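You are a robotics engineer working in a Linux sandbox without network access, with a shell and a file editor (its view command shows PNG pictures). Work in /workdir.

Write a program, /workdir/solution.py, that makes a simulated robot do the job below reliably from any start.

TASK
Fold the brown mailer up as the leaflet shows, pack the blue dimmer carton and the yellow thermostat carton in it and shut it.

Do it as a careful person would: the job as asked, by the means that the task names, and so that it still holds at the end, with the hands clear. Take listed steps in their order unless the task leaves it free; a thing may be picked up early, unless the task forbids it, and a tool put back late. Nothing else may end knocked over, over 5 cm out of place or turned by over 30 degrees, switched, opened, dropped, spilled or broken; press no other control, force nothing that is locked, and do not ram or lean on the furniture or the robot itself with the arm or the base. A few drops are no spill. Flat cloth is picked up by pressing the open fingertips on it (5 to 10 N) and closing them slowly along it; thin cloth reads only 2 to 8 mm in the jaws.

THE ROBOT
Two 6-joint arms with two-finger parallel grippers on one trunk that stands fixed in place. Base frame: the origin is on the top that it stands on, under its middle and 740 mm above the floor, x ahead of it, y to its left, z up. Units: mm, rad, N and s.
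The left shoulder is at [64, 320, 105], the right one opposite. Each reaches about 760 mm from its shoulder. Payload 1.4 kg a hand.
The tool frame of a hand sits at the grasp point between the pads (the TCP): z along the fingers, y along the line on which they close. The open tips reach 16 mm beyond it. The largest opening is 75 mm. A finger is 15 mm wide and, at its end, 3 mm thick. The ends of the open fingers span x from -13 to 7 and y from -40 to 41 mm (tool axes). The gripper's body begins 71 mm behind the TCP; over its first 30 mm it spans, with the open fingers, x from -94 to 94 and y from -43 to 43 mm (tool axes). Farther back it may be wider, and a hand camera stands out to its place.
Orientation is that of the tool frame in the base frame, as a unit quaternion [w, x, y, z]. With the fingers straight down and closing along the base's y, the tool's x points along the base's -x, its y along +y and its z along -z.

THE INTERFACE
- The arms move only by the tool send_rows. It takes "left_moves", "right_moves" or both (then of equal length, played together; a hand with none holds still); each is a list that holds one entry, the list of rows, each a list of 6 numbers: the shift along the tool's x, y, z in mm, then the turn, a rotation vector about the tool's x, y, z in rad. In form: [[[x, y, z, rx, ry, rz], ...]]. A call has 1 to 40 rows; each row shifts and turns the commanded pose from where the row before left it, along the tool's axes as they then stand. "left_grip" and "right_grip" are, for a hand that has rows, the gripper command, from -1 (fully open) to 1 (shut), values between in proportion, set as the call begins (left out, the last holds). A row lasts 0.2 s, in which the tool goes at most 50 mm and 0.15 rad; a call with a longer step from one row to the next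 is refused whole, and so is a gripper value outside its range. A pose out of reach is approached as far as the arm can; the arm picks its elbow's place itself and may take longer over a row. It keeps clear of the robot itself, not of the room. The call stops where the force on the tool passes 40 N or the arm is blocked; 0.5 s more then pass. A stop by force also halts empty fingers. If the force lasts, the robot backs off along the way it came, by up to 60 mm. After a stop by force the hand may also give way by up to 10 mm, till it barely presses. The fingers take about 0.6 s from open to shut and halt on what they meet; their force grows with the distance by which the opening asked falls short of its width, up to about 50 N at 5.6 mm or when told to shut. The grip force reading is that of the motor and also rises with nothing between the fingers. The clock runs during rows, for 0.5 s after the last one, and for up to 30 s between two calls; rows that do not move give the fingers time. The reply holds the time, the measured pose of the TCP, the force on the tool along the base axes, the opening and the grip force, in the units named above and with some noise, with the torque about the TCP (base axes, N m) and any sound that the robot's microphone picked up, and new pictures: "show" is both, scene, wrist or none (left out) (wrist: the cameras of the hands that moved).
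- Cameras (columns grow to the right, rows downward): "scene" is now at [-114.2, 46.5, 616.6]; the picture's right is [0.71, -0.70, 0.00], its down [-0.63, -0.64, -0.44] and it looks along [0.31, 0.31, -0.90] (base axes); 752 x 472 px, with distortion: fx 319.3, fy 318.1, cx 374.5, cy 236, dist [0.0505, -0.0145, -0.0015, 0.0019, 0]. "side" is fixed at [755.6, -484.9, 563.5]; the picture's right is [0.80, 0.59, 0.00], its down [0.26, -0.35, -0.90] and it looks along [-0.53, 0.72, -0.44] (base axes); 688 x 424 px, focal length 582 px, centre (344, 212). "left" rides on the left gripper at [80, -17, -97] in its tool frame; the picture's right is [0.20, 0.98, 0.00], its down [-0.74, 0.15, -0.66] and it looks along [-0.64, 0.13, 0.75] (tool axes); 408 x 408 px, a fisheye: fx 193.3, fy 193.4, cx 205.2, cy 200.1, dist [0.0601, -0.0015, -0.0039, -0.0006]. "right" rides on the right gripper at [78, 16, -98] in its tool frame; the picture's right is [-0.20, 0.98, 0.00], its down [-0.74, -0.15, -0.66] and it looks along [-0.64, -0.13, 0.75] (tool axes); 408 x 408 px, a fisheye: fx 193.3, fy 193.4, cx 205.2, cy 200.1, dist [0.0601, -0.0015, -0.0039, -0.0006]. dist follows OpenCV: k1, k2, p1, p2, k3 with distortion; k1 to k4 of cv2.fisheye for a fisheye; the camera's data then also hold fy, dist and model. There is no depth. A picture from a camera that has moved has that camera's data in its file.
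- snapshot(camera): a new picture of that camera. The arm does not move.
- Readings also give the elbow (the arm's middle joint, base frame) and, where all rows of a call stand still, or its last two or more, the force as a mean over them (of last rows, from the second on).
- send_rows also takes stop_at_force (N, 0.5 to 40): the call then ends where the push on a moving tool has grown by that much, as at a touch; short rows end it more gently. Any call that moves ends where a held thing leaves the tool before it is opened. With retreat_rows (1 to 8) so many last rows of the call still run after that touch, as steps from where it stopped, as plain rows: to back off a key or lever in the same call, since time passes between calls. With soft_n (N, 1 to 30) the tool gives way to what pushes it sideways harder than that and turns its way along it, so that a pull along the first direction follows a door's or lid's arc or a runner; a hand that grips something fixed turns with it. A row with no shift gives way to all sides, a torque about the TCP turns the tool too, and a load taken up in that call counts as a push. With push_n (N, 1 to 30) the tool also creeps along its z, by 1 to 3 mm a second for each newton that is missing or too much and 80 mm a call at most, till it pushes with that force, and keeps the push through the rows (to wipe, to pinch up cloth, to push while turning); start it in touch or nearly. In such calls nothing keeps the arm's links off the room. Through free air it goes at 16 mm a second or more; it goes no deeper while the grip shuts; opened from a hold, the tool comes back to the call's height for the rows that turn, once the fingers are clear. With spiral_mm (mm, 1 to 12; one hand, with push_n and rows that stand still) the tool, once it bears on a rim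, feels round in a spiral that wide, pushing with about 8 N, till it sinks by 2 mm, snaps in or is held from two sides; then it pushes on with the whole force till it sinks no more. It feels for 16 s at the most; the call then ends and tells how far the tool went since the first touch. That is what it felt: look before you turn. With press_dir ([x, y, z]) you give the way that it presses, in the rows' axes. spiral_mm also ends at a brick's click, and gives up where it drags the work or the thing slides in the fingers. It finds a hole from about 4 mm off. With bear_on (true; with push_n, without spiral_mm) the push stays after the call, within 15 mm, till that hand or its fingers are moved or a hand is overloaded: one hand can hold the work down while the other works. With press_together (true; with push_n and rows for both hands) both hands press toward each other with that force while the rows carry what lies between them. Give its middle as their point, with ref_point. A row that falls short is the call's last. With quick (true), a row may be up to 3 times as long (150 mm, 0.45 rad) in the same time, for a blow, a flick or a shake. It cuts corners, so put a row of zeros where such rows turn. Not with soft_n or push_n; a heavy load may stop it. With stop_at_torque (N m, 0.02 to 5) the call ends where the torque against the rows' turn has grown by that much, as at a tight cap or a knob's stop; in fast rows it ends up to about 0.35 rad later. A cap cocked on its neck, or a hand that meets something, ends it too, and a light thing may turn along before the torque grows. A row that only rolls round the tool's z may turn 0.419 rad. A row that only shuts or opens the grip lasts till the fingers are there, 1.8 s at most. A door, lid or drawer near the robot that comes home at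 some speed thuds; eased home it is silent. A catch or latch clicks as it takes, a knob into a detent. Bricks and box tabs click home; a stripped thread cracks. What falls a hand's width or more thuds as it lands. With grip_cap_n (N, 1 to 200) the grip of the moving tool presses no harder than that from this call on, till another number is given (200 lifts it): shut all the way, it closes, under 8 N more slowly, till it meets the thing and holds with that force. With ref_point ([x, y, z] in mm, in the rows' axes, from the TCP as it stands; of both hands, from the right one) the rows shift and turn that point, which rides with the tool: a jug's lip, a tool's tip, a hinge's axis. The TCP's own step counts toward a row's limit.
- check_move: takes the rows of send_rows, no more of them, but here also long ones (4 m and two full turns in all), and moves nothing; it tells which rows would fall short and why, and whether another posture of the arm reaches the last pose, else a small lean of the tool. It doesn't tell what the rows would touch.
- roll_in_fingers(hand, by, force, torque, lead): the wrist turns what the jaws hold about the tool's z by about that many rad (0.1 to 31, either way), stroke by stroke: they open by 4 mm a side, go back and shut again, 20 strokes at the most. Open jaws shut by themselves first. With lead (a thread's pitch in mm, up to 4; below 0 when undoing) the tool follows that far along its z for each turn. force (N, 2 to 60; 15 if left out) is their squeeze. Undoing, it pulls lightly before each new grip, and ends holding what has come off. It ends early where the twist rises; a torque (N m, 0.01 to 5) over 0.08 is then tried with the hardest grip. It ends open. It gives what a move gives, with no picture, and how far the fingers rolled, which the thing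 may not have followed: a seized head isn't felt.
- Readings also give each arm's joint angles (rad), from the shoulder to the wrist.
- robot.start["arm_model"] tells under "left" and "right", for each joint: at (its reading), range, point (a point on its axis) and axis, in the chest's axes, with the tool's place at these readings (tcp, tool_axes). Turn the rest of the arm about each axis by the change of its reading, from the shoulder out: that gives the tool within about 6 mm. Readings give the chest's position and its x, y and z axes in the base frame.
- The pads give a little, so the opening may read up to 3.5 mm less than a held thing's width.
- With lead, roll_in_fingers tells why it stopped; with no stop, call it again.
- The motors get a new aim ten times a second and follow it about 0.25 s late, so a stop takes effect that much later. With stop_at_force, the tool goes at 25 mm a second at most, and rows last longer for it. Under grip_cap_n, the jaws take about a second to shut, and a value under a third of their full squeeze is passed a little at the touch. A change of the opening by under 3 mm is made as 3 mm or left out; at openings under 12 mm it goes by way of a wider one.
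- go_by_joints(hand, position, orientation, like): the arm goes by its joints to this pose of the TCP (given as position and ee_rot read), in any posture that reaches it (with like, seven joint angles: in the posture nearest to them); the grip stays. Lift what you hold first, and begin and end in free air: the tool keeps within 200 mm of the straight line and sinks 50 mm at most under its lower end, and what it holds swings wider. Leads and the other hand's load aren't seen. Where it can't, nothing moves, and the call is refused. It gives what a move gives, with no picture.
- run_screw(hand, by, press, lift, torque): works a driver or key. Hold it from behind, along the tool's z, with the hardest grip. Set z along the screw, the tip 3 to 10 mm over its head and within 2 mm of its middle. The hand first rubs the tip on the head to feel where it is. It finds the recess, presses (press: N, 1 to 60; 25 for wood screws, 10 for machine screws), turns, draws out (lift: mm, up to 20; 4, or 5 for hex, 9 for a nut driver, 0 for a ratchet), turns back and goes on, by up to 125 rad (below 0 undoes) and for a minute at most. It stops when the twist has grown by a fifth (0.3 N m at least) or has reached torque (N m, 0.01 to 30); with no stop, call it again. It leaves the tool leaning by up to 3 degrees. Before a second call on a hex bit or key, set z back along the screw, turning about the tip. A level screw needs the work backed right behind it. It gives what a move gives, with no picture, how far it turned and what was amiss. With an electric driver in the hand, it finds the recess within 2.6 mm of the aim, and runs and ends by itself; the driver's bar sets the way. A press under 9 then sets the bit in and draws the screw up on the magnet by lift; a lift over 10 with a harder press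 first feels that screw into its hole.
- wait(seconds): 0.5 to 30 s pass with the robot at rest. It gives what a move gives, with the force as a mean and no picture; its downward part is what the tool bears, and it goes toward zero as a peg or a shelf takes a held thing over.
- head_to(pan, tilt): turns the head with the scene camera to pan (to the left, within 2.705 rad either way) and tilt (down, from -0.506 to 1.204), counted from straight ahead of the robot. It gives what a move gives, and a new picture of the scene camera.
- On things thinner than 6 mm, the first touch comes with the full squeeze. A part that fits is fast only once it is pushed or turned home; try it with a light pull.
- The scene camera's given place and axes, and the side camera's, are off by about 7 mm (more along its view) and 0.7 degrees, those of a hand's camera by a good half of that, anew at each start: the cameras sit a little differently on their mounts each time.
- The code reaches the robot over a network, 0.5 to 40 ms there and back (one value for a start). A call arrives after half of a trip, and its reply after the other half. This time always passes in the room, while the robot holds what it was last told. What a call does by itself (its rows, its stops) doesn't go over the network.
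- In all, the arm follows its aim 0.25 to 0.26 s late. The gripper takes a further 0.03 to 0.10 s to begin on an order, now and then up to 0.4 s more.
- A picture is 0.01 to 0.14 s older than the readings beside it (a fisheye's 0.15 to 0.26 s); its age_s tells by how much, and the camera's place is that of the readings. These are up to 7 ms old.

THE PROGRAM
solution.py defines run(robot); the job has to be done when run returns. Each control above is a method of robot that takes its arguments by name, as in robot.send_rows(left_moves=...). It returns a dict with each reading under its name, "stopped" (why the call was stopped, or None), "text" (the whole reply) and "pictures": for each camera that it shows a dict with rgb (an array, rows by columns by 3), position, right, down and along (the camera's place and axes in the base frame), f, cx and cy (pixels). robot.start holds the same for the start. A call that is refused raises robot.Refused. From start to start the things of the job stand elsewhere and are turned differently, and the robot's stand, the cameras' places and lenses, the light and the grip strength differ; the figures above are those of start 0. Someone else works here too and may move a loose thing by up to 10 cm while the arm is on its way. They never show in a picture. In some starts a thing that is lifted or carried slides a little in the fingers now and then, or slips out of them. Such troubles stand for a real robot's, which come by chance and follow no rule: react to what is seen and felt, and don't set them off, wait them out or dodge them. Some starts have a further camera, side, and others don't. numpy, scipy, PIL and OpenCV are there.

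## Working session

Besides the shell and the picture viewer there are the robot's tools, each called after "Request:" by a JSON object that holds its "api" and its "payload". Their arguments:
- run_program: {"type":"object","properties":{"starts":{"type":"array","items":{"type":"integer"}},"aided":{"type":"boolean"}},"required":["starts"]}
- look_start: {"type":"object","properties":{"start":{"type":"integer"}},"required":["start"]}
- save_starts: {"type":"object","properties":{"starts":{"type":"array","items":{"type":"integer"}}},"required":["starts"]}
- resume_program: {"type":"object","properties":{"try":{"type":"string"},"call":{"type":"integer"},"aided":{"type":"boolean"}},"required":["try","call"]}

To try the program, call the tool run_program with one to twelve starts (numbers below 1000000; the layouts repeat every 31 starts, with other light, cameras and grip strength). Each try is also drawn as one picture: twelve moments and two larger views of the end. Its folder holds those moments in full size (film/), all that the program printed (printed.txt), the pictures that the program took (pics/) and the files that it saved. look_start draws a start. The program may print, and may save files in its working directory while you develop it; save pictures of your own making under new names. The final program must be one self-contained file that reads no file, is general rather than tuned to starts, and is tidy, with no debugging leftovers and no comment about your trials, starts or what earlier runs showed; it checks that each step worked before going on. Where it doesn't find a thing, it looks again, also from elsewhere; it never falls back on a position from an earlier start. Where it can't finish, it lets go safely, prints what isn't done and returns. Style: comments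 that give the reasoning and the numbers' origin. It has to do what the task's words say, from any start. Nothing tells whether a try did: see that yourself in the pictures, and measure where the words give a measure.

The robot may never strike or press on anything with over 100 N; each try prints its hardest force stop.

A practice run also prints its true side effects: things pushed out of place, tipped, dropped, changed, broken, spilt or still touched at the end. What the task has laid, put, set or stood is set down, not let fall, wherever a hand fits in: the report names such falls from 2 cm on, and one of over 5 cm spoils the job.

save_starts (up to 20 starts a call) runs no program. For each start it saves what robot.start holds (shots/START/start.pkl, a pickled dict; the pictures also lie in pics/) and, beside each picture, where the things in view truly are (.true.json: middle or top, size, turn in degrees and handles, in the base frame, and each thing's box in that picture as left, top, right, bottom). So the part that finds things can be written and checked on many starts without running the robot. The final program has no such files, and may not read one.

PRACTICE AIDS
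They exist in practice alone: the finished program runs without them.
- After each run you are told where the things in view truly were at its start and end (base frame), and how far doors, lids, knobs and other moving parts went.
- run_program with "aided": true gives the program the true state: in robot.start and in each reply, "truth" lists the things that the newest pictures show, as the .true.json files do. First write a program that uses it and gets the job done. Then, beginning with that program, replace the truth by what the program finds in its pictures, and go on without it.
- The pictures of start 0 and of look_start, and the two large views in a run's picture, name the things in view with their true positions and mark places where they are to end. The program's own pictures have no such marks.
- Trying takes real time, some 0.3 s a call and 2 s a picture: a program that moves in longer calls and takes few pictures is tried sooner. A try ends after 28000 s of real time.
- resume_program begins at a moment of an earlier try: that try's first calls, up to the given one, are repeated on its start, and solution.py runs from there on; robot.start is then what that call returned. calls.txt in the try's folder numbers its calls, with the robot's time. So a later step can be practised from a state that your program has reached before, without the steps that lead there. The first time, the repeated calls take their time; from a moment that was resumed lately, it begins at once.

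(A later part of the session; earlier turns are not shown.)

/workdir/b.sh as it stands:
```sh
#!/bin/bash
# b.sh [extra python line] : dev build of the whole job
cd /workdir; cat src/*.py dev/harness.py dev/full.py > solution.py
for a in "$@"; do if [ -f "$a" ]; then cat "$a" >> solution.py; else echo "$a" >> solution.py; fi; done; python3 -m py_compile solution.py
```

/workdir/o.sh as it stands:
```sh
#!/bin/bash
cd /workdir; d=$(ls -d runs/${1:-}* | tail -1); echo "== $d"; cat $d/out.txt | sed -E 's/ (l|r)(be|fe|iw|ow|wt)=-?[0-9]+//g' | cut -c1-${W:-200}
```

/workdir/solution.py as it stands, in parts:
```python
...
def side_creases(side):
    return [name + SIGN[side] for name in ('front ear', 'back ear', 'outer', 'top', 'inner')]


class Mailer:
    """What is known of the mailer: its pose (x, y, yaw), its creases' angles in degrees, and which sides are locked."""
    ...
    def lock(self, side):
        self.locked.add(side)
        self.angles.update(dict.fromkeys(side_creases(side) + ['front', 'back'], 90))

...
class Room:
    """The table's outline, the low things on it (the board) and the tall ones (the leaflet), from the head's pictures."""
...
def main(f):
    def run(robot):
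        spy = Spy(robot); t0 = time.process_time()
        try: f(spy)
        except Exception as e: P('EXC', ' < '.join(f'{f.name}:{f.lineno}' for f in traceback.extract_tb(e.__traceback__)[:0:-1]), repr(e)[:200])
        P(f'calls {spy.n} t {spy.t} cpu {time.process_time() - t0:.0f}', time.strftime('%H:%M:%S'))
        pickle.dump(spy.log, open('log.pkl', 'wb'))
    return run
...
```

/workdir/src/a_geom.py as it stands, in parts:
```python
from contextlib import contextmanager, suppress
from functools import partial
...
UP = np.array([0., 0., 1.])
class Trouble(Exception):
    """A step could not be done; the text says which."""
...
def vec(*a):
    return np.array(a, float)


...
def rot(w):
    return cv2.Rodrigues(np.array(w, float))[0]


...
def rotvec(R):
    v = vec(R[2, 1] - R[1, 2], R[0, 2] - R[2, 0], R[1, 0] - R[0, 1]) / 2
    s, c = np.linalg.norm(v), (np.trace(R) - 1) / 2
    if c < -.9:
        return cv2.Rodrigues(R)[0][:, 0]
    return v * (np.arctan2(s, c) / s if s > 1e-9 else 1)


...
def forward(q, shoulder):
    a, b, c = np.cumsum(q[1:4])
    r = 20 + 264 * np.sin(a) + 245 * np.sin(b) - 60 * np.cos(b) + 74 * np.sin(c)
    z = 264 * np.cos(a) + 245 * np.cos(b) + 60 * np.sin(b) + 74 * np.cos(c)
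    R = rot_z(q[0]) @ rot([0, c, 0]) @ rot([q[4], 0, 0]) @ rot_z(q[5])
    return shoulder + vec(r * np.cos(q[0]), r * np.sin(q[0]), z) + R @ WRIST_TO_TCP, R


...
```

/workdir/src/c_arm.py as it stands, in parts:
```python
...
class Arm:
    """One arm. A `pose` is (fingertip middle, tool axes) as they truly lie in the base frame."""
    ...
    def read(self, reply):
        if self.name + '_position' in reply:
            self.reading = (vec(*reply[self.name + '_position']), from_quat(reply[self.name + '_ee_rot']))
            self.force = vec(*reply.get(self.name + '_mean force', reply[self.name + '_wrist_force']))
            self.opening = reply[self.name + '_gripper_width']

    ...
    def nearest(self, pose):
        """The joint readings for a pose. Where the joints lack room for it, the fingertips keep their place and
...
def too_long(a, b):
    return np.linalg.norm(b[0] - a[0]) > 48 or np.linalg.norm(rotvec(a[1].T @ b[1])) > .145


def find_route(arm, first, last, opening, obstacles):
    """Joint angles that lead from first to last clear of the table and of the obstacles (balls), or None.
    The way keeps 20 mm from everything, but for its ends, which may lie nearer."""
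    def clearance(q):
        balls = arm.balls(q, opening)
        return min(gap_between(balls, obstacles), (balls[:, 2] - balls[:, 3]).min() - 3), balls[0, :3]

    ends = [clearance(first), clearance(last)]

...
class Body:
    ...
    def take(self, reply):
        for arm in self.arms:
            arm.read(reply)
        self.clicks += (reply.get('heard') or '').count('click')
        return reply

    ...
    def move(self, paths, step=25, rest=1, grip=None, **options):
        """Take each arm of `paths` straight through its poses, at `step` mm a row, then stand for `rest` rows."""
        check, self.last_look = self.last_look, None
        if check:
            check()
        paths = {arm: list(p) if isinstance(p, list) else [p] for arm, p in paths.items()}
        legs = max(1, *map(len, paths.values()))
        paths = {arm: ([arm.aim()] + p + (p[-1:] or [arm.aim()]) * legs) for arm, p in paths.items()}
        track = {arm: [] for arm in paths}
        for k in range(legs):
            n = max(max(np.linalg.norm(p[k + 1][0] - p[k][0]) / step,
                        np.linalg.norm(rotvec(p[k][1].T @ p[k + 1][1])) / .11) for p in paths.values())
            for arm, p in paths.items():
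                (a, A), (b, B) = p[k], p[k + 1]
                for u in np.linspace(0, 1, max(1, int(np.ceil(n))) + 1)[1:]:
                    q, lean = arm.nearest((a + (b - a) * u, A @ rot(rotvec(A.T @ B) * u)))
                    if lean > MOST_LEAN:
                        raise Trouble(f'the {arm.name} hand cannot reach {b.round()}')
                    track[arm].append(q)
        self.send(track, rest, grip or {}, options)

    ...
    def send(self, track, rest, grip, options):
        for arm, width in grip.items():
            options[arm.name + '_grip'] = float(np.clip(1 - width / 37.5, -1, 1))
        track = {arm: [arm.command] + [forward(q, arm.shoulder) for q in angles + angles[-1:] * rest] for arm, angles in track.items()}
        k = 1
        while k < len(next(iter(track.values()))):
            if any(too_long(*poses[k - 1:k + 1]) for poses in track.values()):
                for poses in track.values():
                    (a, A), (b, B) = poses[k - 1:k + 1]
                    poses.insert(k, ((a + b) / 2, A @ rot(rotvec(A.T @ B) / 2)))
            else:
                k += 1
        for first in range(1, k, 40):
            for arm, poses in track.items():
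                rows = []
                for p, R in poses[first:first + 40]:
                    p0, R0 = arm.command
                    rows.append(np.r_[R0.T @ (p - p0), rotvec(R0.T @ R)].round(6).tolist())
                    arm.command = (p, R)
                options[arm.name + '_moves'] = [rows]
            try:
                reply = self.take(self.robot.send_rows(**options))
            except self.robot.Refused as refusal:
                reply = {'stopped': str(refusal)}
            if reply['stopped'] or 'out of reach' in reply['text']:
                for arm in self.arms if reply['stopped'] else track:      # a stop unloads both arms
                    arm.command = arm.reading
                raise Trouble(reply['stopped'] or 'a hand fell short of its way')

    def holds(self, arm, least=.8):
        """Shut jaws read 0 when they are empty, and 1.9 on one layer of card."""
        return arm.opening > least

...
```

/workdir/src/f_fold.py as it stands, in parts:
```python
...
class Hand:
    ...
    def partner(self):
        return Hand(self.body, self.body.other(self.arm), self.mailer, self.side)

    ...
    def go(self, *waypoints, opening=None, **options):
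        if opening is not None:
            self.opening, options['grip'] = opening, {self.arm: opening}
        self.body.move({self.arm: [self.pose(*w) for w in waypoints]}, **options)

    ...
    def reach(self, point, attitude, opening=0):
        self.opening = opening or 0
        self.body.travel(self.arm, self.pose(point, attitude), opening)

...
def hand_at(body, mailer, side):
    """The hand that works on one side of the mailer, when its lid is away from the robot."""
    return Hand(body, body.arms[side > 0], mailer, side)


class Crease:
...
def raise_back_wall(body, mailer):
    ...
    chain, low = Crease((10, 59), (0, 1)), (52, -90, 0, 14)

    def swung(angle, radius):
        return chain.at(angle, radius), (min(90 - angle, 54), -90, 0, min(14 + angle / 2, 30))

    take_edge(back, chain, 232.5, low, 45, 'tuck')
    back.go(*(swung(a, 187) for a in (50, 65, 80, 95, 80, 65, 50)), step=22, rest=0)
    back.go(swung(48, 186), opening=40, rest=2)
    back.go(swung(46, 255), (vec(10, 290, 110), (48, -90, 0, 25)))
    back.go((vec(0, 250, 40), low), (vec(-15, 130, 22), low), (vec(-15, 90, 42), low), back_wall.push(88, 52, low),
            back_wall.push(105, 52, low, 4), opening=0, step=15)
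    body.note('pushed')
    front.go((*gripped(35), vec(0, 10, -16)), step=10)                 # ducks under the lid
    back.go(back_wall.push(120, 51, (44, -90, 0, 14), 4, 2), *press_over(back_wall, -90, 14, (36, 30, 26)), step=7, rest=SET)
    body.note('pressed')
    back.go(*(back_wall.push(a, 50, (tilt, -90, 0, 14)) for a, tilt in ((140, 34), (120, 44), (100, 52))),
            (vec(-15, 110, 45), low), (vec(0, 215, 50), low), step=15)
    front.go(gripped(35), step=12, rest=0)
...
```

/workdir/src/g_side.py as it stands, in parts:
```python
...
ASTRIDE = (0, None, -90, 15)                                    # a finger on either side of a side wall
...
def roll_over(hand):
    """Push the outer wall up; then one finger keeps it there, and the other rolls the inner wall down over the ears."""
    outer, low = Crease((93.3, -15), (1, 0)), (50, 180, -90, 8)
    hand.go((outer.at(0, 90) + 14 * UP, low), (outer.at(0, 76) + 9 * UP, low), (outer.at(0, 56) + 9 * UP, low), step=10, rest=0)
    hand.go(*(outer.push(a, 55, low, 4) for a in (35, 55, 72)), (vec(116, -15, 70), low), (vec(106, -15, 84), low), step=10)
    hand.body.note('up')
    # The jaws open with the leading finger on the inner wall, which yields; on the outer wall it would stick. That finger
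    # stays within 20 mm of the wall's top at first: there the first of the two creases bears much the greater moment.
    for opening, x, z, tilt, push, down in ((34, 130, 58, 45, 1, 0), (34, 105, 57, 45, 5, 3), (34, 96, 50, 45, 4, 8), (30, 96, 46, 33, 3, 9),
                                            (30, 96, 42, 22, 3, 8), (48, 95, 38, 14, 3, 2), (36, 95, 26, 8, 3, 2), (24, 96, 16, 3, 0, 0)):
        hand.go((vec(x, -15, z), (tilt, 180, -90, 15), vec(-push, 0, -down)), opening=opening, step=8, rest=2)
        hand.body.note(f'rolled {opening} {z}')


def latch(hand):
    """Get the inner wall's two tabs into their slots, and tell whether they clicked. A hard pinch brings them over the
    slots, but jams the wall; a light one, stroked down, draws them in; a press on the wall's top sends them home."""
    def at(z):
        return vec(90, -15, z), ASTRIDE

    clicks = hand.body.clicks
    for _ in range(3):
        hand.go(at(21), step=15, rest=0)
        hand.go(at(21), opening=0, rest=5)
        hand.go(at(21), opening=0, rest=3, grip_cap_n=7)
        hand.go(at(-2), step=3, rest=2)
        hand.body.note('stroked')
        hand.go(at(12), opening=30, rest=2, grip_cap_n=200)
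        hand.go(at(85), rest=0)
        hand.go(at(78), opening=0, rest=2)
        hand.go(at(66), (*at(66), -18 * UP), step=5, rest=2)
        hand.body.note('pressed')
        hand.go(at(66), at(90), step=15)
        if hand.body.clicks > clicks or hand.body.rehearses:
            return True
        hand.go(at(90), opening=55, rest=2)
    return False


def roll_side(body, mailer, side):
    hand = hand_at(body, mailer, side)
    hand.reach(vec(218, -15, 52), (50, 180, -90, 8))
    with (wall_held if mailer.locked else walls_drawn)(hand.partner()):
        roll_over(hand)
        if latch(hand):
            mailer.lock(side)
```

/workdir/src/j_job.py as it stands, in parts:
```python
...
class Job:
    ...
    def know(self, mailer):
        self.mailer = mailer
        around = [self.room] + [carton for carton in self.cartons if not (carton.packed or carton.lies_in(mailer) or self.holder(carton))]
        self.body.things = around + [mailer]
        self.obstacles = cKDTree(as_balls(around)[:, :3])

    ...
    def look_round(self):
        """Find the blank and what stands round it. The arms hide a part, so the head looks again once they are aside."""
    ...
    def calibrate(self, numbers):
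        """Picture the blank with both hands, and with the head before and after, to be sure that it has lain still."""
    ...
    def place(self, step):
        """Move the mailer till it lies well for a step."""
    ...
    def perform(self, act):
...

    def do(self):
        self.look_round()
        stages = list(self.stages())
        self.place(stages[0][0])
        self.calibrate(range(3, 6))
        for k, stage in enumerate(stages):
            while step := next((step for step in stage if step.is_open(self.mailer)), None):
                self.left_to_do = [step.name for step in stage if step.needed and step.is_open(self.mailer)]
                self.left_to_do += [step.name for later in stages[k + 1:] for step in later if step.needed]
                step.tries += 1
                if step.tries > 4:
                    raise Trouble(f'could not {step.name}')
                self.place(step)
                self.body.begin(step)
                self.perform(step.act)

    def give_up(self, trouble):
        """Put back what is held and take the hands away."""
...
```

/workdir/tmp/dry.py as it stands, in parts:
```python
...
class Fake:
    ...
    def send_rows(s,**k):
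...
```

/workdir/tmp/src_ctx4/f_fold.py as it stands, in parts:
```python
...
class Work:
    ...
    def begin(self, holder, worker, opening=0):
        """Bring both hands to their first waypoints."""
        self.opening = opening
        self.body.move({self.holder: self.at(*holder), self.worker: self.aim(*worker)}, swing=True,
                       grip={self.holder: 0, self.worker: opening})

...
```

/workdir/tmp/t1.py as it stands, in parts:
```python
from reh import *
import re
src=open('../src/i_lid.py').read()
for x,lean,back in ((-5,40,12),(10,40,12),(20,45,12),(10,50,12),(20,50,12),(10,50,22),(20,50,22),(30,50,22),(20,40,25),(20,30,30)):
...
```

```bash
cd /workdir; python3 - <<'E'
import re
def sub(f,a,b,n=1):
    s=open(f).read(); assert a in s,(f,a); open(f,'w').write(s.replace(a,b,n))
s=open('src/c_arm.py').read()
a=s.index("        track = {arm: [arm.command] + [forward(q"); b=s.index("    def holds(self, arm, least=.8)")
s=s[:a]+'''        self.play({arm: [forward(q, arm.shoulder) for q in angles + angles[-1:] * rest] for arm, angles in track.items()}, options)

    def play(self, track, options):
        """Send poses, as the arms read them, as rows."""
        track, k = {arm: [arm.command] + poses for arm, poses in track.items()}, 1
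        while k < len(next(iter(track.values()))):
            if any(too_long(*poses[k - 1:k + 1]) for poses in track.values()):
                for poses in track.values():
                    poses.insert(k, part_way(*poses[k - 1:k + 1], .5))
            else:
                k += 1
        for first in range(1, k, 40):
            for arm, poses in track.items():
                rows = []
                for p, R in poses[first:first + 40]:
                    p0, R0 = arm.command
                    rows.append(np.r_[R0.T @ (p - p0), rotvec(R0.T @ R)].round(6).tolist())
                    arm.command = (p, R)
                options[arm.name + '_moves'] = [rows]
            try:
                reply = self.take(self.robot.send_rows(**options))
            except self.robot.Refused as refusal:
                reply = {'stopped': str(refusal)}
            if reply['stopped'] or 'out of reach' in reply['text']:
                meant = {arm: track.get(arm) or [arm.command] * k for arm in self.arms}
                for arm in self.arms if reply['stopped'] else track:      # a stop unloads both arms
                    arm.command = arm.reading
                # Card that slides between the fingers counts as lost, though it is meant to slide: take up the push and go on.
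                slid = re.search(r'row (\\d+).*left the tool', reply['stopped'] or '')
                if not slid or any(arm.load for arm in self.arms):
                    raise Trouble(reply['stopped'] or 'a hand fell short of its way')
                row = min(first + int(slid[1]) - 1, k - 1)
                return self.play({arm: [part_way(arm.reading, poses[row], u) for u in (.3, .6, .85)] + poses[row:]
                                  for arm, poses in meant.items()}, options)

'''+s[b:]
s=s.replace('''def find_route(''','''def part_way(a, b, u):
    return a[0] + (b[0] - a[0]) * u, a[1] @ rot(rotvec(a[1].T @ b[1]) * u)


def find_route(''')
s=s.replace('''                (a, A), (b, B) = p[k], p[k + 1]
''','').replace("arm.nearest((a + (b - a) * u, A @ rot(rotvec(A.T @ B) * u)))","arm.nearest(part_way(p[k], p[k + 1], u))").replace("cannot reach {b.round()}","cannot reach {p[k + 1][0].round()}")
open('src/c_arm.py','w').write(s)
sub('src/a_geom.py','from contextlib','import re\nfrom contextlib')

s=open('src/g_side.py').read()
a=s.index("    for opening, x, z, tilt, push, down in"); 
s=s[:a]+'''    for opening, x, z, tilt, push, down in (
            (34, 130, 58, 45, 1, 0), (34, 105, 57, 45, 5, 3), (34, 96, 50, 45, 4, 8), (30, 96, 46, 33, 3, 9), (30, 96, 42, 22, 3, 8),
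            (48, 95, 38, 14, 3, 2), (38, 95, 26, 8, 3, 3), (31, 96, 18, 3, 0, 5), (26, 96, 13, 0, 0, 6)):
        hand.go((vec(x, -15, z), (tilt, 180, -90, 15), vec(-push, 0, -down)), opening=opening, step=8, rest=2)


def latch(hand):
    """Get the inner wall's two tabs into their slots. They drag on the floor and have to lift the wall by 3 mm, against the
    fingers' friction; only a hard pinch at the very foot does that. A light one, stroked down, then draws them in."""
    def at(z):
        return vec(90, -15, z), ASTRIDE

    for _ in range(3):
        hand.go(at(14), step=15, rest=0)
        hand.go(at(14), opening=0, rest=5)
        if hand.arm.opening < 12:                     # three layers of card read 9
            break
        hand.go(at(4), opening=hand.arm.opening + 8, rest=2)
    hand.go(at(14), opening=0, rest=3, grip_cap_n=7)
    hand.go(at(-8), step=3, rest=2)
    hand.go(at(12), opening=30, rest=2, grip_cap_n=200)
    hand.go(at(85), rest=0)
    hand.go(at(78), opening=0, rest=2)
    hand.go(at(66), (*at(66), -18 * UP), step=5, rest=2)
    hand.go(at(66), at(90), step=15)


def roll_side(body, mailer, side):
    """Roll a side wall over and latch it. It is fast when its tabs click, or when it has stood by itself and is pressed again."""
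    outer, top, inner = side_creases(side)[2:]
    hand, clicks = hand_at(body, mailer, side), body.clicks
    standing = mailer.angles[outer] > 78 and mailer.angles[top] + mailer.angles[inner] > 140
    hand.reach(*((vec(86, -15, 90), ASTRIDE, 50) if standing else (vec(218, -15, 52), (50, 180, -90, 8))))
    with (wall_held if mailer.locked else walls_drawn)(hand.partner()):
        if not standing:
            roll_over(hand)
        latch(hand)
    mailer.angles.update({outer: 90, top: 80, inner: 100})
    if standing or body.clicks > clicks or body.rehearses:
        mailer.lock(side)
'''
open('src/g_side.py','w').write(s)
sub('src/j_job.py','''    def do(self):
        self.look_round()
        stages = list(self.stages())
        self.place(stages[0][0])
        self.calibrate(range(3, 6))
        for k, stage''','''    def do(self):
        self.look_round()
        self.place(next(self.stages())[0])
        self.calibrate(range(3, 6))
        self.work()

    def work(self):
        stages = list(self.stages())
        for k, stage''')
sub('src/f_fold.py',"back.go(swung(46, 255), (vec(10, 290, 110), (48, -90, 0, 25)))\n    back.go((vec(0, 250, 40), low),","back.go(swung(46, 265), (vec(10, 305, 110), (48, -90, 0, 25)))\n    back.go((vec(5, 295, 50), low), (vec(0, 250, 35), low),")
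E
head -20 src/a_geom.py
cat > dev/mkres.py <<'E'
# mkres.py RUN:CALL ... -> tmp/res.py : states for resume_program
import sys,glob,pickle,zlib,base64
S={}
for a in sys.argv[1:]:
    r,n=a.split(':'); d=sorted(glob.glob(f'/workdir/runs/{r}*'))[-1]; st=pickle.load(open(f'{d}/state{n}.pkl','rb'))
    t=float([l for l in open(d+'/calls.txt') if l.split()[0]==n][0].split()[1]); S[t]=st
open('/workdir/tmp/res.py','w').write(f'''
import zlib,base64
STATES=pickle.loads(zlib.decompress(base64.b64decode({base64.b64encode(zlib.compress(pickle.dumps(S)))!r})))
def _arm_init(s,name,start):
    s.name,s.side,s.load=name,1 if name=='right' else -1,None; s.shoulder=vec(60,-300*s.side,105); s.read(start)
Arm.__init__=_arm_init
def experiment(job,name): job.work()
def _resume(r):
    st=STATES[min(STATES,key=lambda t:abs(t-r.start['t']))]; r.n=st['n']; job=Job(r); b=job.body
    for a,(o,m,c) in zip(b.arms,st['arms']): a.offset,a.mount,a.given_mount,a.command=o,m,m,c
    b.head_shift=st['head']; job.room=Room.__new__(Room); vars(job.room).update(st['room'])
    for c,v in zip(job.cartons,st['cartons']): vars(c).update(v)
    m=Mailer.__new__(Mailer); vars(m).update(st['m']); job.know(m)
    try: experiment(job,st['step'])
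    except Trouble as t: job.give_up(t)
def only(job,name,times=1):
    step=next(s for stage in job.stages() for s in stage if s.name==name)
    for _ in range(times):
        job.body.begin(step); job.perform(step.act)
        if step.done(job.mailer): break
run=main(_resume)
''')
E
python3 dev/mkres.py 080_start3:353 080_start1:294; ./b.sh tmp/res.py "experiment=only"; ls -la solution.py
```

```text
import re
from contextlib import contextmanager, suppress
from functools import partial

import cv2
import numpy as np
from scipy.ndimage import map_coordinates
from scipy.optimize import least_squares, minimize
from scipy.spatial import cKDTree
from scipy.spatial.distance import cdist

RAD = np.pi / 180
UP = np.array([0., 0., 1.])


class Trouble(Exception):
    """A step could not be done; the text says which."""


# ------------------------------------------------------------------ geometry
-rw-r--r-- 1 agent agent 178844 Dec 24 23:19 solution.py
```

Request:
{"api": "resume_program", "payload": {"try": "080_start3", "call": 353, "aided": true}}

```text
start 3: the program ran to its end; ended at 904 s after 31 calls; force stops 0; side effects: none; picture: runs/081_start3/film.png
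truly, at the start (base frame, mm): brown mailer middle [200.0, -86.0, 2.0], turned 121.0 degrees; blue dimmer carton middle [177.0, 238.0, 19.0], turned -86.0 degrees; brown mailer inside top [197.0, -88.0, 3.0], turned 121.0 degrees; yellow thermostat carton middle [267.0, 244.0, 17.0], turned -86.0 degrees; brown mailer left inner wall middle [300.0, -253.0, 2.0], turned to 0.0 degrees (shut 90.0, open 0.0); brown mailer left wall top middle [282.0, -223.0, 2.0], turned to 0.0 degrees (shut 90.0, open 0.0); brown mailer left front ear middle [336.0, -140.0, 2.0], turned to -0.0 degrees (shut 90.0, open 0.0); brown mailer left outer wall middle [264.0, -194.0, 2.0], turned to -0.0 degrees (shut 90.0, open 0.0); order board middle [220.0, 241.0, 4.0], turned -86.0 degrees; brown mailer left back ear middle [183.0, -232.0, 2.0], turned to 0.0 degrees (shut 90.0, open 0.0); brown mailer front wall middle [278.0, -40.0, 2.0], turned to 0.0 degrees (shut 90.0, open 0.0); brown mailer right front ear middle [218.0, 59.0, 2.0], turned to -0.0 degrees (shut 90.0, open 0.0); brown mailer left lid wing middle [99.0, -269.0, 2.0], turned to 0.0 degrees (shut 90.0, open 0.0); brown mailer back wall middle [122.0, -132.0, 2.0], turned to -0.0 degrees (shut 90.0, open 0.0); brown mailer right inner wall middle [101.0, 81.0, 2.0], turned to 0.0 degrees (shut 90.0, open 0.0); brown mailer right wall top middle [119.0, 51.0, 2.0], turned to 0.0 degrees (shut 90.0, open 0.0)
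truly, at the end (base frame, mm): brown mailer middle [290.0, 7.0, 2.0], turned -92.0 degrees; blue dimmer carton middle [177.0, 238.0, 19.0], turned -86.0 degrees; brown mailer inside top [294.0, 7.0, 3.0], turned -92.0 degrees; yellow thermostat carton middle [267.0, 244.0, 17.0], turned -86.0 degrees; order board middle [220.0, 241.0, 4.0], turned -86.0 degrees; brown mailer left wall top middle [292.0, 97.0, 65.0], turned to 82.7 degrees (shut 90.0, open 0.0); brown mailer left lid wing middle [355.0, 110.0, 123.0], turned to -0.9 degrees (shut 90.0, open 0.0); brown mailer left front ear middle [259.0, 98.0, 32.0], turned to 89.5 degrees (shut 90.0, open 0.0); brown mailer left outer wall middle [292.0, 100.0, 33.0], turned to 89.6 degrees (shut 90.0, open 0.0); brown mailer right lid wing middle [349.0, -100.0, 123.0], turned to 0.9 degrees (shut 90.0, open 0.0); brown mailer right wall top middle [287.0, -84.0, 65.0], turned to 82.0 degrees (shut 90.0, open 0.0); brown mailer left inner wall middle [292.0, 93.0, 34.0], turned to 96.6 degrees (shut 90.0, open 0.0); brown mailer right outer wall middle [287.0, -87.0, 33.0], turned to 89.6 degrees (shut 90.0, open 0.0); brown mailer right front ear middle [254.0, -83.0, 32.0], turned to 89.5 degrees (shut 90.0, open 0.0); brown mailer left back ear middle [326.0, 96.0, 32.0], turned to 89.5 degrees (shut 90.0, open 0.0); brown mailer right inner wall middle [287.0, -80.0, 34.0], turned to 97.3 degrees (shut 90.0, open 0.0)
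truly, parts that move: brown mailer left inner wall turns from 90 (shut) to 0 (open) degrees: 0 at the start, 0 to 110.4 on the way, 96.6 at the end; brown mailer left wall top turns from 90 (shut) to 0 (open) degrees: 0 at the start, 0 to 98 on the way, 82.7 at the end; brown mailer left front ear turns from 90 (shut) to 0 (open) degrees: -0 at the start, -70.1 to 150.3 on the way, 89.5 at the end; brown mailer left outer wall turns from 90 (shut) to 0 (open) degrees: -0 at the start, -1.9 to 90.3 on the way, 89.6 at the end; brown mailer left back ear turns from 90 (shut) to 0 (open) degrees: 0 at the start, -75 to 145.3 on the way, 89.5 at the end; brown mailer front wall turns from 90 (shut) to 0 (open) degrees: 0 at the start, -0.1 to 158.7 on the way, 89.6 at the end; brown mailer right front ear turns from 90 (shut) to 0 (open) degrees: -0 at the start, -70.1 to 149.1 on the way, 89.5 at the end; brown mailer left lid wing turns from 90 (shut) to 0 (open) degrees: 0 at the start, -1.4 to 0.3 on the way, -0.9 at the end
```

Request:
{"api": "resume_program", "payload": {"try": "080_start1", "call": 294, "aided": true}}

```text
start 1: the program ran to its end; ended at 746 s after 31 calls; force stops 0; side effects: none; picture: runs/082_start1/film.png
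truly, at the start (base frame, mm): brown mailer middle [220.0, 180.0, 2.0], turned 104.0 degrees; blue dimmer carton middle [233.0, 598.0, 19.0], turned 142.0 degrees; brown mailer inside top [216.0, 179.0, 3.0], turned 104.0 degrees; yellow thermostat carton middle [177.0, 527.0, 17.0], turned 142.0 degrees; brown mailer right front ear middle [279.0, 314.0, 2.0], turned to -0.0 degrees (shut 90.0, open 0.0); brown mailer front wall middle [308.0, 201.0, 2.0], turned to 0.0 degrees (shut 90.0, open 0.0); brown mailer right outer wall middle [190.0, 301.0, 2.0], turned to -0.0 degrees (shut 90.0, open 0.0); brown mailer left front ear middle [335.0, 88.0, 2.0], turned to -0.0 degrees (shut 90.0, open 0.0); brown mailer right wall top middle [182.0, 335.0, 2.0], turned to 0.0 degrees (shut 90.0, open 0.0); brown mailer right inner wall middle [174.0, 368.0, 2.0], turned to 0.0 degrees (shut 90.0, open 0.0); brown mailer left outer wall middle [250.0, 58.0, 2.0], turned to -0.0 degrees (shut 90.0, open 0.0); brown mailer right back ear middle [106.0, 271.0, 2.0], turned to 0.0 degrees (shut 90.0, open 0.0); brown mailer back wall middle [132.0, 158.0, 2.0], turned to -0.0 degrees (shut 90.0, open 0.0); brown mailer left wall top middle [259.0, 24.0, 2.0], turned to 0.0 degrees (shut 90.0, open 0.0); brown mailer left inner wall middle [267.0, -9.0, 2.0], turned to 0.0 degrees (shut 90.0, open 0.0); order board middle [206.0, 564.0, 4.0], turned 142.0 degrees
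truly, at the end (base frame, mm): brown mailer middle [300.0, 8.0, 2.0], turned -87.0 degrees; blue dimmer carton middle [233.0, 598.0, 19.0], turned 142.0 degrees; brown mailer inside top [304.0, 8.0, 3.0], turned -87.0 degrees; yellow thermostat carton middle [177.0, 527.0, 17.0], turned 142.0 degrees; order board middle [206.0, 564.0, 4.0], turned 142.0 degrees; brown mailer left lid wing middle [357.0, 117.0, 123.0], turned to -0.1 degrees (shut 90.0, open 0.0); brown mailer left wall top middle [296.0, 98.0, 65.0], turned to 82.3 degrees (shut 90.0, open 0.0); brown mailer left front ear middle [263.0, 96.0, 32.0], turned to 89.5 degrees (shut 90.0, open 0.0); brown mailer left outer wall middle [296.0, 102.0, 33.0], turned to 89.6 degrees (shut 90.0, open 0.0); brown mailer left inner wall middle [296.0, 94.0, 34.0], turned to 97.0 degrees (shut 90.0, open 0.0); brown mailer left back ear middle [329.0, 100.0, 32.0], turned to 89.5 degrees (shut 90.0, open 0.0); brown mailer right wall top middle [305.0, -82.0, 65.0], turned to 81.3 degrees (shut 90.0, open 0.0); brown mailer right front ear middle [272.0, -84.0, 32.0], turned to 89.5 degrees (shut 90.0, open 0.0); brown mailer right lid wing middle [364.0, -94.0, 123.0], turned to 9.7 degrees (shut 90.0, open 0.0); brown mailer right outer wall middle [305.0, -85.0, 33.0], turned to 89.6 degrees (shut 90.0, open 0.0); brown mailer right inner wall middle [305.0, -78.0, 35.0], turned to 98.0 degrees (shut 90.0, open 0.0)
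truly, parts that move: brown mailer right front ear turns from 90 (shut) to 0 (open) degrees: -0 at the start, -44 to 152 on the way, 89.5 at the end; brown mailer front wall turns from 90 (shut) to 0 (open) degrees: 0 at the start, 0 to 151.1 on the way, 89.7 at the end; brown mailer right outer wall turns from 90 (shut) to 0 (open) degrees: -0 at the start, -0.1 to 90.4 on the way, 89.6 at the end; brown mailer left front ear turns from 90 (shut) to 0 (open) degrees: -0 at the start, -44 to 151.2 on the way, 89.5 at the end; brown mailer right wall top turns from 90 (shut) to 0 (open) degrees: 0 at the start, -0.3 to 99.3 on the way, 81.3 at the end; brown mailer right inner wall turns from 90 (shut) to 0 (open) degrees: 0 at the start, 0 to 109.3 on the way, 98 at the end; brown mailer left outer wall turns from 90 (shut) to 0 (open) degrees: -0 at the start, -0 to 90.4 on the way, 89.6 at the end; brown mailer right back ear turns from 90 (shut) to 0 (open) degrees: 0 at the start, -72.9 to 139 on the way, 89.5 at the end
```

```bash
cd /workdir; for r in 081 082; do W=170 ./o.sh $r; done; python3 tmp/lg.py 081 364 380 | cut -c1-150; python3 tmp/lg.py 082 305 321 | cut -c1-150
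```

```text
== runs/081_start3
wall 23:48:19
== 353 t847 roll the right side wall over #0
   356 t854 seen [294.   3.] -91 d0.003 s0.77 e[ 4.4 -0. ] 0.0
  ~~ call 374 roll the right side wall over: heard: click, click
384 t904 seen [294.   6.] -92 d0.016 s1.00 e[ 4.4 -0.9] -0.4 f87 b89 L[-1, 1]
calls 384 t 904.1 cpu 4 23:50:09
== runs/082_start1
wall 00:02:28
== 294 t687 roll the right side wall over #0
   297 t694 seen [299.   3.] -89 d0.000 s0.77 e[4.4 0.5] 0.6
  ~~ call 315 roll the right side wall over: heard: click, click
325 t746 seen [305.   8.] -87 d0.000 s1.00 e[5.4 0.3] 0.1 f87 b89 w+8 L[-1, 1]
calls 325 t 745.6 cpu 4 00:03:28
364 t868  | l -91,-8,34 e15,26,25 F-1,-1,11 w9 | r 86,-12,55 e-11,11,16 F2,2,5 w34 | M=289,5,-92 riw=25 rwt=77 row=86 llw=-1 rlw=1 lwt=83 rfe=89 lfe=9
365 t870  | r 84,-13,46 e-17,12,16 F1,0,3 w30 | riw=28 rwt=98 row=88  
366 t871  | r 82,-14,43 e-10,7,11 F3,-2,3 w30 | riw=37 row=89  
367 t873  | r 70,-13,41 e9,-7,-6 F7,-3,-2 w48 | riw=27 rwt=94 row=90 rfe=90 rbe=90  
368 t875  | r 74,-12,32 e8,-5,3 F4,-2,3 w38 | M=289,6,-92 riw=40 rwt=99  
369 t877  | r 80,-13,15 e-12,2,5 F1,0,1 w32 | riw=59  
370 t878  | r 80,-13,14 e-15,2,11 F4,-2,7 w28 | riw=62 rwt=98  
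371 t878  | r 82,-12,15 e-12,-4,1 F-4,1,1 w27 | riw=63 row=89  
372 t881  | r 91,-12,16 e-4,-4,2 F0,-1,2 w8 | M=290,7,-92 riw=106 rwt=74 row=90 liw=97  
373 t882  |   
374 t885  | r 91,-11,6 e-4,-2,14 F1,-2,10 w10 | riw=98 rwt=82 click, click 
375 t886  | r 96,-11,11 e2,-2,-1 F2,-3,-2 w30 | riw=97  
376 t887  | r 95,-8,82 e1,0,-3 F1,-1,-4 w30 |   
377 t888  | r 94,-8,78 e0,0,-0 F-1,0,2 w0 |   
378 t891  | r 94,-10,68 e-22,19,32 F1,0,19 w0 |   
379 t893  | r 95,-8,89 e1,0,-1 F1,-2,-1 w0 |   
380 t894  | l -87,-7,34 e-2,0,-1 F-2,-1,-0 w30 |   
305 t709  | l -88,-8,34 e19,23,23 F0,0,12 w9 | r 92,-6,68 e-4,29,29 F9,-2,11 w34 | M=299,6,-87 riw=23 rwt=52 row=82 rlw=14 lwt=82 rfe=89 lfe=90 low=90
306 t710  | l -88,-8,34 e15,23,23 F-1,0,12 w9 | r 99,-6,62 e-4,38,32 F11,-5,10 w30 | M=303,11,-85 riw=29 rwt=74 row=76 rlw=18 rfe=88 rbe=88  
307 t712  | r 83,-10,47 e-13,25,16 F3,0,1 w30 | M=301,11,-86 riw=32 rwt=98 row=88 rlw=10 lwt=83 rfe=89 rbe=89  
308 t714  | r 73,-19,43 e6,0,-3 F3,-2,-0 w48 | riw=27 rwt=92 row=90 rfe=90 rbe=90  
309 t716  | r 76,-19,35 e5,2,7 F4,-2,4 w38 | riw=37 rwt=99  
310 t718  | r 84,-21,16 e-12,9,6 F1,-1,2 w32 | riw=60  
311 t719  | r 83,-21,15 e-16,9,12 F4,-4,4 w28 | riw=61  
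312 t720  | r 84,-20,16 e-14,2,2 F-6,5,1 w27 | riw=63 rwt=98 row=89 rbe=89  
313 t722  | r 93,-21,17 e-5,1,3 F-2,1,3 w9 | riw=109 rwt=71 row=90 rbe=90  
314 t723  | M=301,11,-87  
315 t726  | r 92,-19,9 e-5,2,17 F0,-1,12 w10 | M=301,10,-87 riw=99 rwt=81 click, click 
316 t727  | r 96,-20,12 e-1,0,0 F2,-2,-2 w30 | riw=98  
317 t728  | r 95,-19,82 e-2,2,-3 F2,0,-4 w30 |   
318 t729  | r 95,-18,79 e-3,3,1 F0,1,1 w0 |   
319 t732  | r 96,-20,68 e-21,23,33 F2,0,18 w0 |   
320 t734  | r 95,-19,88 e-2,2,-2 F2,0,-1 w0 |   
321 t735  | l -84,-6,36 e0,2,1 F1,0,0 w30 | M=300,8,-87 lwt=82 liw=97  
```

```bash
cd /workdir; ./b.sh tmp/res.py
```

```text
(no output)
```

Request:
{"api": "resume_program", "payload": {"try": "080_start1", "call": 294, "aided": true}}

```text
start 1: the program ran to its end; ended at 1082 s after 162 calls; force stops 0; side effects: none; picture: runs/083_start1/film.png
truly, at the start (base frame, mm): brown mailer middle [220.0, 180.0, 2.0], turned 104.0 degrees; blue dimmer carton middle [233.0, 598.0, 19.0], turned 142.0 degrees; brown mailer inside top [216.0, 179.0, 3.0], turned 104.0 degrees; yellow thermostat carton middle [177.0, 527.0, 17.0], turned 142.0 degrees; brown mailer right front ear middle [279.0, 314.0, 2.0], turned to -0.0 degrees (shut 90.0, open 0.0); brown mailer front wall middle [308.0, 201.0, 2.0], turned to 0.0 degrees (shut 90.0, open 0.0); brown mailer right outer wall middle [190.0, 301.0, 2.0], turned to -0.0 degrees (shut 90.0, open 0.0); brown mailer left front ear middle [335.0, 88.0, 2.0], turned to -0.0 degrees (shut 90.0, open 0.0); brown mailer right wall top middle [182.0, 335.0, 2.0], turned to 0.0 degrees (shut 90.0, open 0.0); brown mailer right inner wall middle [174.0, 368.0, 2.0], turned to 0.0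 degrees (shut 90.0, open 0.0); brown mailer left outer wall middle [250.0, 58.0, 2.0], turned to -0.0 degrees (shut 90.0, open 0.0); brown mailer right back ear middle [106.0, 271.0, 2.0], turned to 0.0 degrees (shut 90.0, open 0.0); brown mailer back wall middle [132.0, 158.0, 2.0], turned to -0.0 degrees (shut 90.0, open 0.0); brown mailer left wall top middle [259.0, 24.0, 2.0], turned to 0.0 degrees (shut 90.0, open 0.0); brown mailer left inner wall middle [267.0, -9.0, 2.0], turned to 0.0 degrees (shut 90.0, open 0.0); order board middle [206.0, 564.0, 4.0], turned 142.0 degrees
truly, at the end (base frame, mm): brown mailer middle [325.0, 24.0, 2.0], turned -87.0 degrees; blue dimmer carton middle [322.0, -6.0, 14.0], turned 2.0 degrees; brown mailer inside top [329.0, 24.0, 3.0], turned -87.0 degrees; yellow thermostat carton middle [322.0, 59.0, 12.0], turned 4.0 degrees; order board middle [206.0, 564.0, 4.0], turned 142.0 degrees; brown mailer left wall top middle [321.0, 114.0, 65.0], turned to 82.2 degrees (shut 90.0, open 0.0); brown mailer left outer wall middle [321.0, 118.0, 33.0], turned to 89.6 degrees (shut 90.0, open 0.0); brown mailer left inner wall middle [321.0, 111.0, 34.0], turned to 97.1 degrees (shut 90.0, open 0.0); brown mailer left lid wing middle [322.0, 102.0, 39.0], turned to 101.2 degrees (shut 90.0, open 0.0); brown mailer right front ear middle [296.0, -67.0, 32.0], turned to 89.5 degrees (shut 90.0, open 0.0); brown mailer right wall top middle [329.0, -66.0, 65.0], turned to 81.0 degrees (shut 90.0, open 0.0); brown mailer right outer wall middle [329.0, -69.0, 33.0], turned to 89.6 degrees (shut 90.0, open 0.0); brown mailer right inner wall middle [329.0, -62.0, 35.0], turned to 98.3 degrees (shut 90.0, open 0.0); brown mailer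 right lid wing middle [329.0, -52.0, 39.0], turned to 103.1 degrees (shut 90.0, open 0.0); brown mailer right back ear middle [361.0, -64.0, 31.0], turned to 89.5 degrees (shut 90.0, open 0.0); black fuse base middle [62.0, 383.0, -201.0], turned 90.0 degrees
truly, parts that move: brown mailer right front ear turns from 90 (shut) to 0 (open) degrees: -0 at the start, -0 to 90 on the way, 89.5 at the end; brown mailer front wall turns from 90 (shut) to 0 (open) degrees: 0 at the start, 0 to 89.8 on the way, 89.5 at the end; brown mailer right outer wall turns from 90 (shut) to 0 (open) degrees: -0 at the start, -0 to 90.4 on the way, 89.6 at the end; brown mailer left front ear turns from 90 (shut) to 0 (open) degrees: -0 at the start, -0 to -0 on the way, -0 at the end; brown mailer right wall top turns from 90 (shut) to 0 (open) degrees: 0 at the start, 0 to 98.9 on the way, 81 at the end; brown mailer right inner wall turns from 90 (shut) to 0 (open) degrees: 0 at the start, 0 to 109 on the way, 98.3 at the end; brown mailer left outer wall turns from 90 (shut) to 0 (open) degrees: -0 at the start, -0 to 90.4 on the way, 89.6 at the end; brown mailer right back ear turns from 90 (shut) to 0 (open) degrees: 0 at the start, 0 to 90 on the way, 89.5 at the end
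```

```bash
cd /workdir; W=170 ./o.sh 083
```

```text
== runs/083_start1
wall 00:04:47
   plan roll the right side wall over: here 0.32 cpu1
== 294 t687 roll the right side wall over #1
   297 t694 seen [299.   2.] -89 d0.000 s0.77 e[4.4 0.5] 0.6
  ~~ call 315 roll the right side wall over: heard: click, click
325 t746 seen [306.  10.] -87 d0.000 s1.00 e[ 5.7 -0.2] -0.0 f87 b89 w+5 L[-1, 1]
   plan pack the blue dimmer carton: here 0.36 cpu5
== 325 t746 pack the blue dimmer carton #1
   carton blue [226.2 611.9] 411 foot8 w50.0 vs head [-7.8 18.7 45.6] [-6.8 13.9]
   carton blue [222.2 605.5] 412 foot8 w50.0 vs head [-4.  -6.4  0.8] [-10.8   7.5]
   341 t779 seen [306.   9.] -87 d0.000 s0.42 e[ 6.1 -0.5] 0.1
350 t796 seen [306.  10.] -87 d0.003 s0.97 e[ 5.9 -0.2] 0.1 f87 b90 w+6 L[-1, 1]
   plan pack the yellow thermostat carton: here 0.36 cpu10
== 350 t796 pack the yellow thermostat carton #1
   carton yellow [167.6 534.4] 49 foot8 w42.0 vs head [-10.6   1.5  -3.3] [-9.4  7.4]
   362 t825 seen [306.  10.] -87 d0.003 s0.45 e[6.5 0. ] 0.1
370 t839 seen [306.  10.] -87 d0.003 s0.92 e[ 5.8 -0.2] 0.2 f87 b89 w+7 L[-1, 1]
   plan fold the wings and the tuck: here 0.36 cpu14
== 370 t839 fold the wings and the tuck #1
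   372 t848 seen [306.  10.] -87 d0.002 s0.92 e[ 5.8 -0.3] 0.2
409 t940 seen [318.  11.] -86 d0.005 s0.88 e[5.5 0.6] -0.1 f88 b89 t51 w+105 w-104 L[-1, 1]
   plan lower the lid: here 0.40 cpu18
== 409 t940 lower the lid #1
   411 t949 seen [318.  10.] -86 d0.003 s0.87 e[ 4.7 -0.1] 0.2
416 t968 seen [319.  19.] -86 d0.009 s0.82 e[ 6.  -0.5] -0.3 f89 b88 l36 t57 w+102 w-96(101) L[-1, 1]
   plan tuck the lid in: here 0.41 cpu22
== 416 t968 tuck the lid in #1
   418 t977 seen [319.  18.] -86 d0.005 s0.80 e[ 6.2 -0.6] -0.1
432 t1010 seen [326.  22.] -87 d0.000 s1.00 e[6.  0.2] 0.3 f89 b93 l68 t79 w+88(103) w-87(101) L[-1, 1]
   plan tuck the lid in: here 0.42 cpu25
== 432 t1010 tuck the lid in #2
   434 t1018 seen [326.  22.] -87 d0.000 s1.00 e[6.  0.4] 0.4
448 t1053 seen [331.  25.] -87 d0.000 s1.00 e[6.1 0.6] -0.4 f88 b93 l66 t105 w+88(103) w-87(101) L[-1, 1]
   plan press the lid shut: here 0.43 cpu29
== 448 t1053 press the lid shut #1
   450 t1062 seen [331.  24.] -88 d0.000 s0.92 e[6.4 0. ] -0.5
456 t1082 seen [331.  25.] -87 d0.000 s1.00 e[6.1 0.5] -0.4 f87 b94 l101 t93 w+88(103) w-90(101) L[-1, 1]
calls 456 t 1082.2 cpu 32 00:11:23
```

View /workdir/runs/083_start1/film.png

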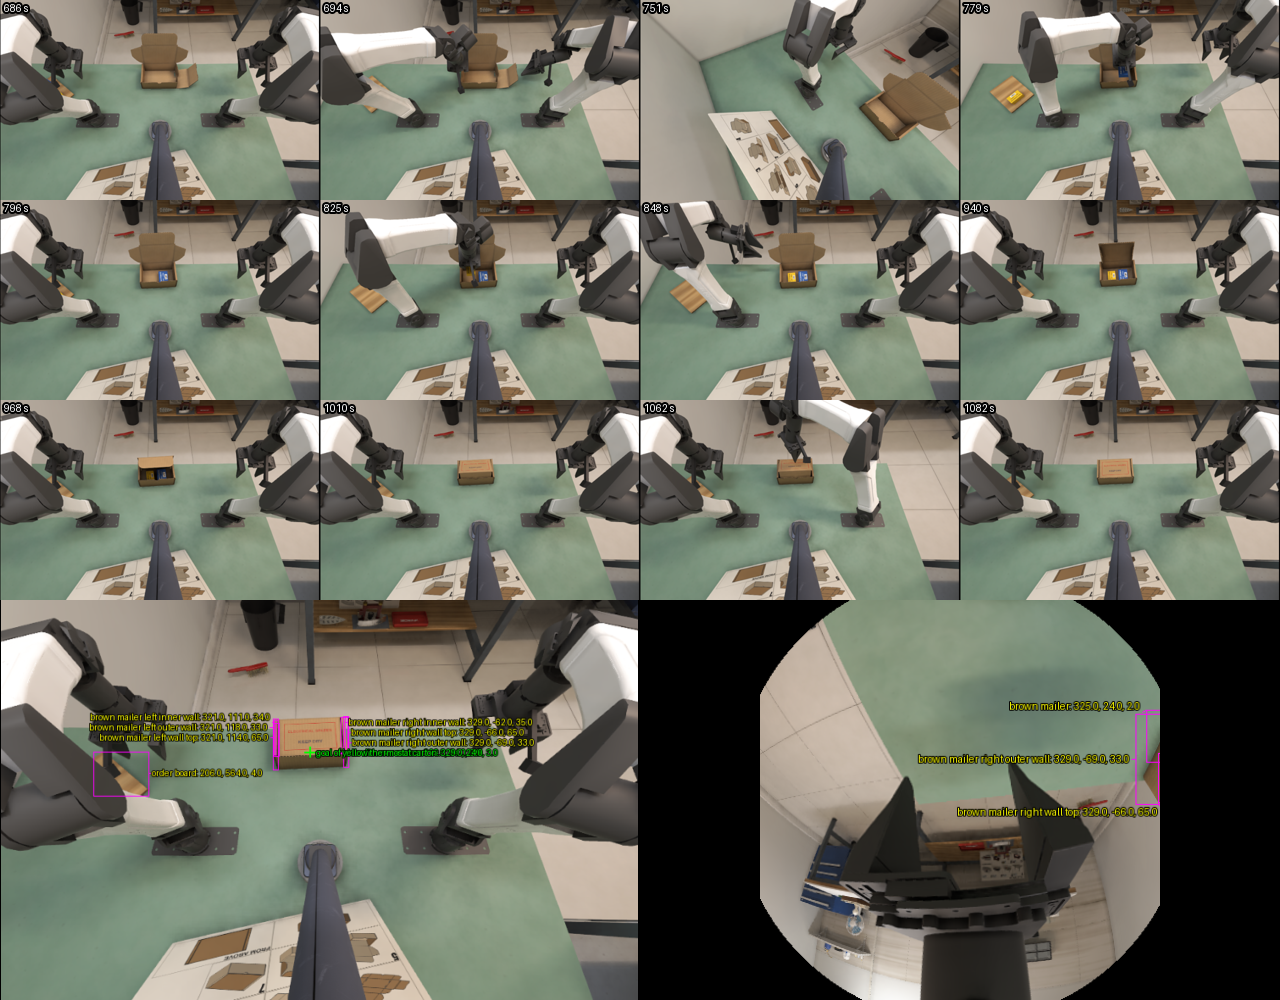

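```bash
cd /workdir; python3 tmp/lg.py 083 419 456 | cut -c1-170;  python3 tmp/lg.py 083 330 348 | cut -c1-120
```

```text
419 t979  | l -14,70,42 e-1,0,-4 F0,5,1 w0 | M=313,19,-86 riw=98 rwt=81 row=90 llw=101 rlw=103 lwt=82 rfe=90 low=90 liw=97 rbe=90 fw=90 bw=91 l=31 tf=61  
420 t983  | r 22,5,168 e-1,6,1 F1,-3,-1 w72 |   
421 t985  | r -2,-11,142 e-3,2,2 F0,1,2 w72 | l=39 tf=65  
422 t987  | l -14,66,42 e-1,7,-3 F1,4,-0 w0 | r -1,-12,136 e-3,-6,3 F-1,3,4 w62 | M=314,20,-86 l=44 tf=81  
423 t988  | l -15,65,43 e-1,13,-2 F0,3,0 w0 | r 0,-13,124 e-2,-12,-2 F-1,1,5 w52 | M=314,20,-87 l=50 tf=104  
424 t990  | l -13,65,44 e0,19,-2 F0,5,0 w0 | r 0,-19,117 e-7,-16,-3 F-1,-1,4 w42 | M=317,23,-88 l=56 tf=115  
425 t991  | r 0,-25,103 e-8,-15,-5 F-2,-1,4 w39 | l=64  
426 t993  | l -12,65,44 e-1,17,-1 F-1,-3,-1 w0 | r -1,-29,92 e-8,-9,-2 F-2,-1,3 w39 | M=318,23,-87 l=71 tf=114  
427 t997 wait |   
428 t999  | l -13,70,46 e-1,2,-0 F0,-2,-1 w0 | r 4,-32,89 e-4,3,-0 F1,0,-1 w54 | M=320,22,-87 l=70 tf=103  
429 t1001  | l -73,88,106 e0,1,0 F0,7,2 w0 | r 43,-52,123 e-4,5,1 F-1,1,0 w54 |   
430 t1006  |   
431 t1009  |   
432 t1010 head |   
433 t1017  | l -36,94,72 e-1,-1,1 F-1,-7,-0 w0 |   
434 t1018 head |   
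435 t1020  | l -17,71,43 e-1,1,-3 F0,2,0 w0 |   
436 t1024  | r 20,-42,111 e-2,2,2 F1,2,4 w63 |   
437 t1026  | r -2,-33,84 e-3,4,3 F-1,1,1 w63 | M=321,22,-87  
438 t1029  | l -15,66,44 e0,8,-2 F0,-1,-1 w0 | r 0,-12,132 e-2,-4,-1 F2,-5,-1 w60 | M=323,23,-87 l=41 tf=90  
439 t1031  | l -15,65,44 e0,13,-2 F-1,-2,-1 w0 | r -1,-13,124 e-3,-10,-2 F-1,1,3 w51 | M=322,23,-87 bw=90 l=48 tf=106  
440 t1032  | l -14,65,44 e0,17,-2 F0,6,1 w0 | r -1,-18,113 e-5,-17,-7 F0,-1,3 w42 | M=323,24,-87 l=55 tf=115  
441 t1034  | r -1,-24,100 e-6,-14,-8 F-1,-1,3 w42 | l=64  
442 t1036  | l -15,65,44 e-1,15,-2 F0,-1,-1 w0 | r -1,-27,91 e-7,-8,-4 F0,-1,5 w41 | M=324,25,-88 l=70  
443 t1040 wait |   
444 t1041  | l -14,70,45 e-1,1,-1 F0,-2,-1 w0 | r 0,-31,90 e-5,2,1 F-1,1,-0 w54 | M=325,24,-87 tf=103  
445 t1044  | l -74,90,105 e-1,0,-1 F0,-9,-2 w0 | r 41,-50,124 e-4,5,2 F-1,0,0 w54 | l=69  
446 t1048  |   
447 t1052  |   
448 t1053 head |   
449 t1061  | r 1,-13,133 e-4,4,1 F3,-2,-3 w0 |   
450 t1062 head |   
451 t1071  | r 4,-22,65 e-14,10,25 F-2,2,11 w0 | bw=91 l=92 tf=88  
452 t1072  |   
453 t1075  | r 3,-23,76 e-2,4,-4 F6,-7,-4 w0 | l=91  
454 t1076  | r 4,-22,126 e-1,4,2 F2,-3,-2 w0 |   
455 t1081  |   
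456 t1082 head |   
330 t758  | l -585,-34,60 e1,1,-2 F-4,3,2 w75 | M=300,10,-87 riw=98 rwt=81 row=90 rlw=9 lwt=82 rfe=90 low=90 liw=97 rbe=
331 t0 snap |   
332 t761  | l -604,-41,62 e1,2,0 F1,-1,-0 w75 |   
333 t0 snap |   
334 t762  | l -598,-47,51 e1,0,-2 F0,2,0 w75 |   
335 t763  | l -599,-47,21 e0,0,2 F-1,1,1 w75 |   
336 t764  | l -600,-46,15 e-1,0,14 F-3,2,9 w75 |   
337 t765  | l -598,-47,18 e1,-1,0 F2,-2,-2 w75 |   
338 t768  | l -599,-46,18 e0,0,1 F1,-1,-0 w50 |   
339 t770  | l -599,-46,44 e0,0,-6 F0,-1,-2 w50 |   
340 t778  | l 27,-1,96 e0,-1,-0 F7,3,2 w50 |   
341 t779 head |   
342 t780  | l 27,5,83 e-1,-1,-1 F1,-1,0 w50 |   
343 t782  | l 27,5,30 e-1,-1,1 F0,0,-0 w50 |   
344 t784  | l 29,7,11 e0,0,8 F2,0,6 w50 |   
345 t786  | l 29,7,8 e0,0,2 F-1,-1,1 w60 |   
346 t787  | l 27,-2,90 e0,0,-6 F-1,-1,-2 w60 |   
347 t789  |   
348 t794  |   
```

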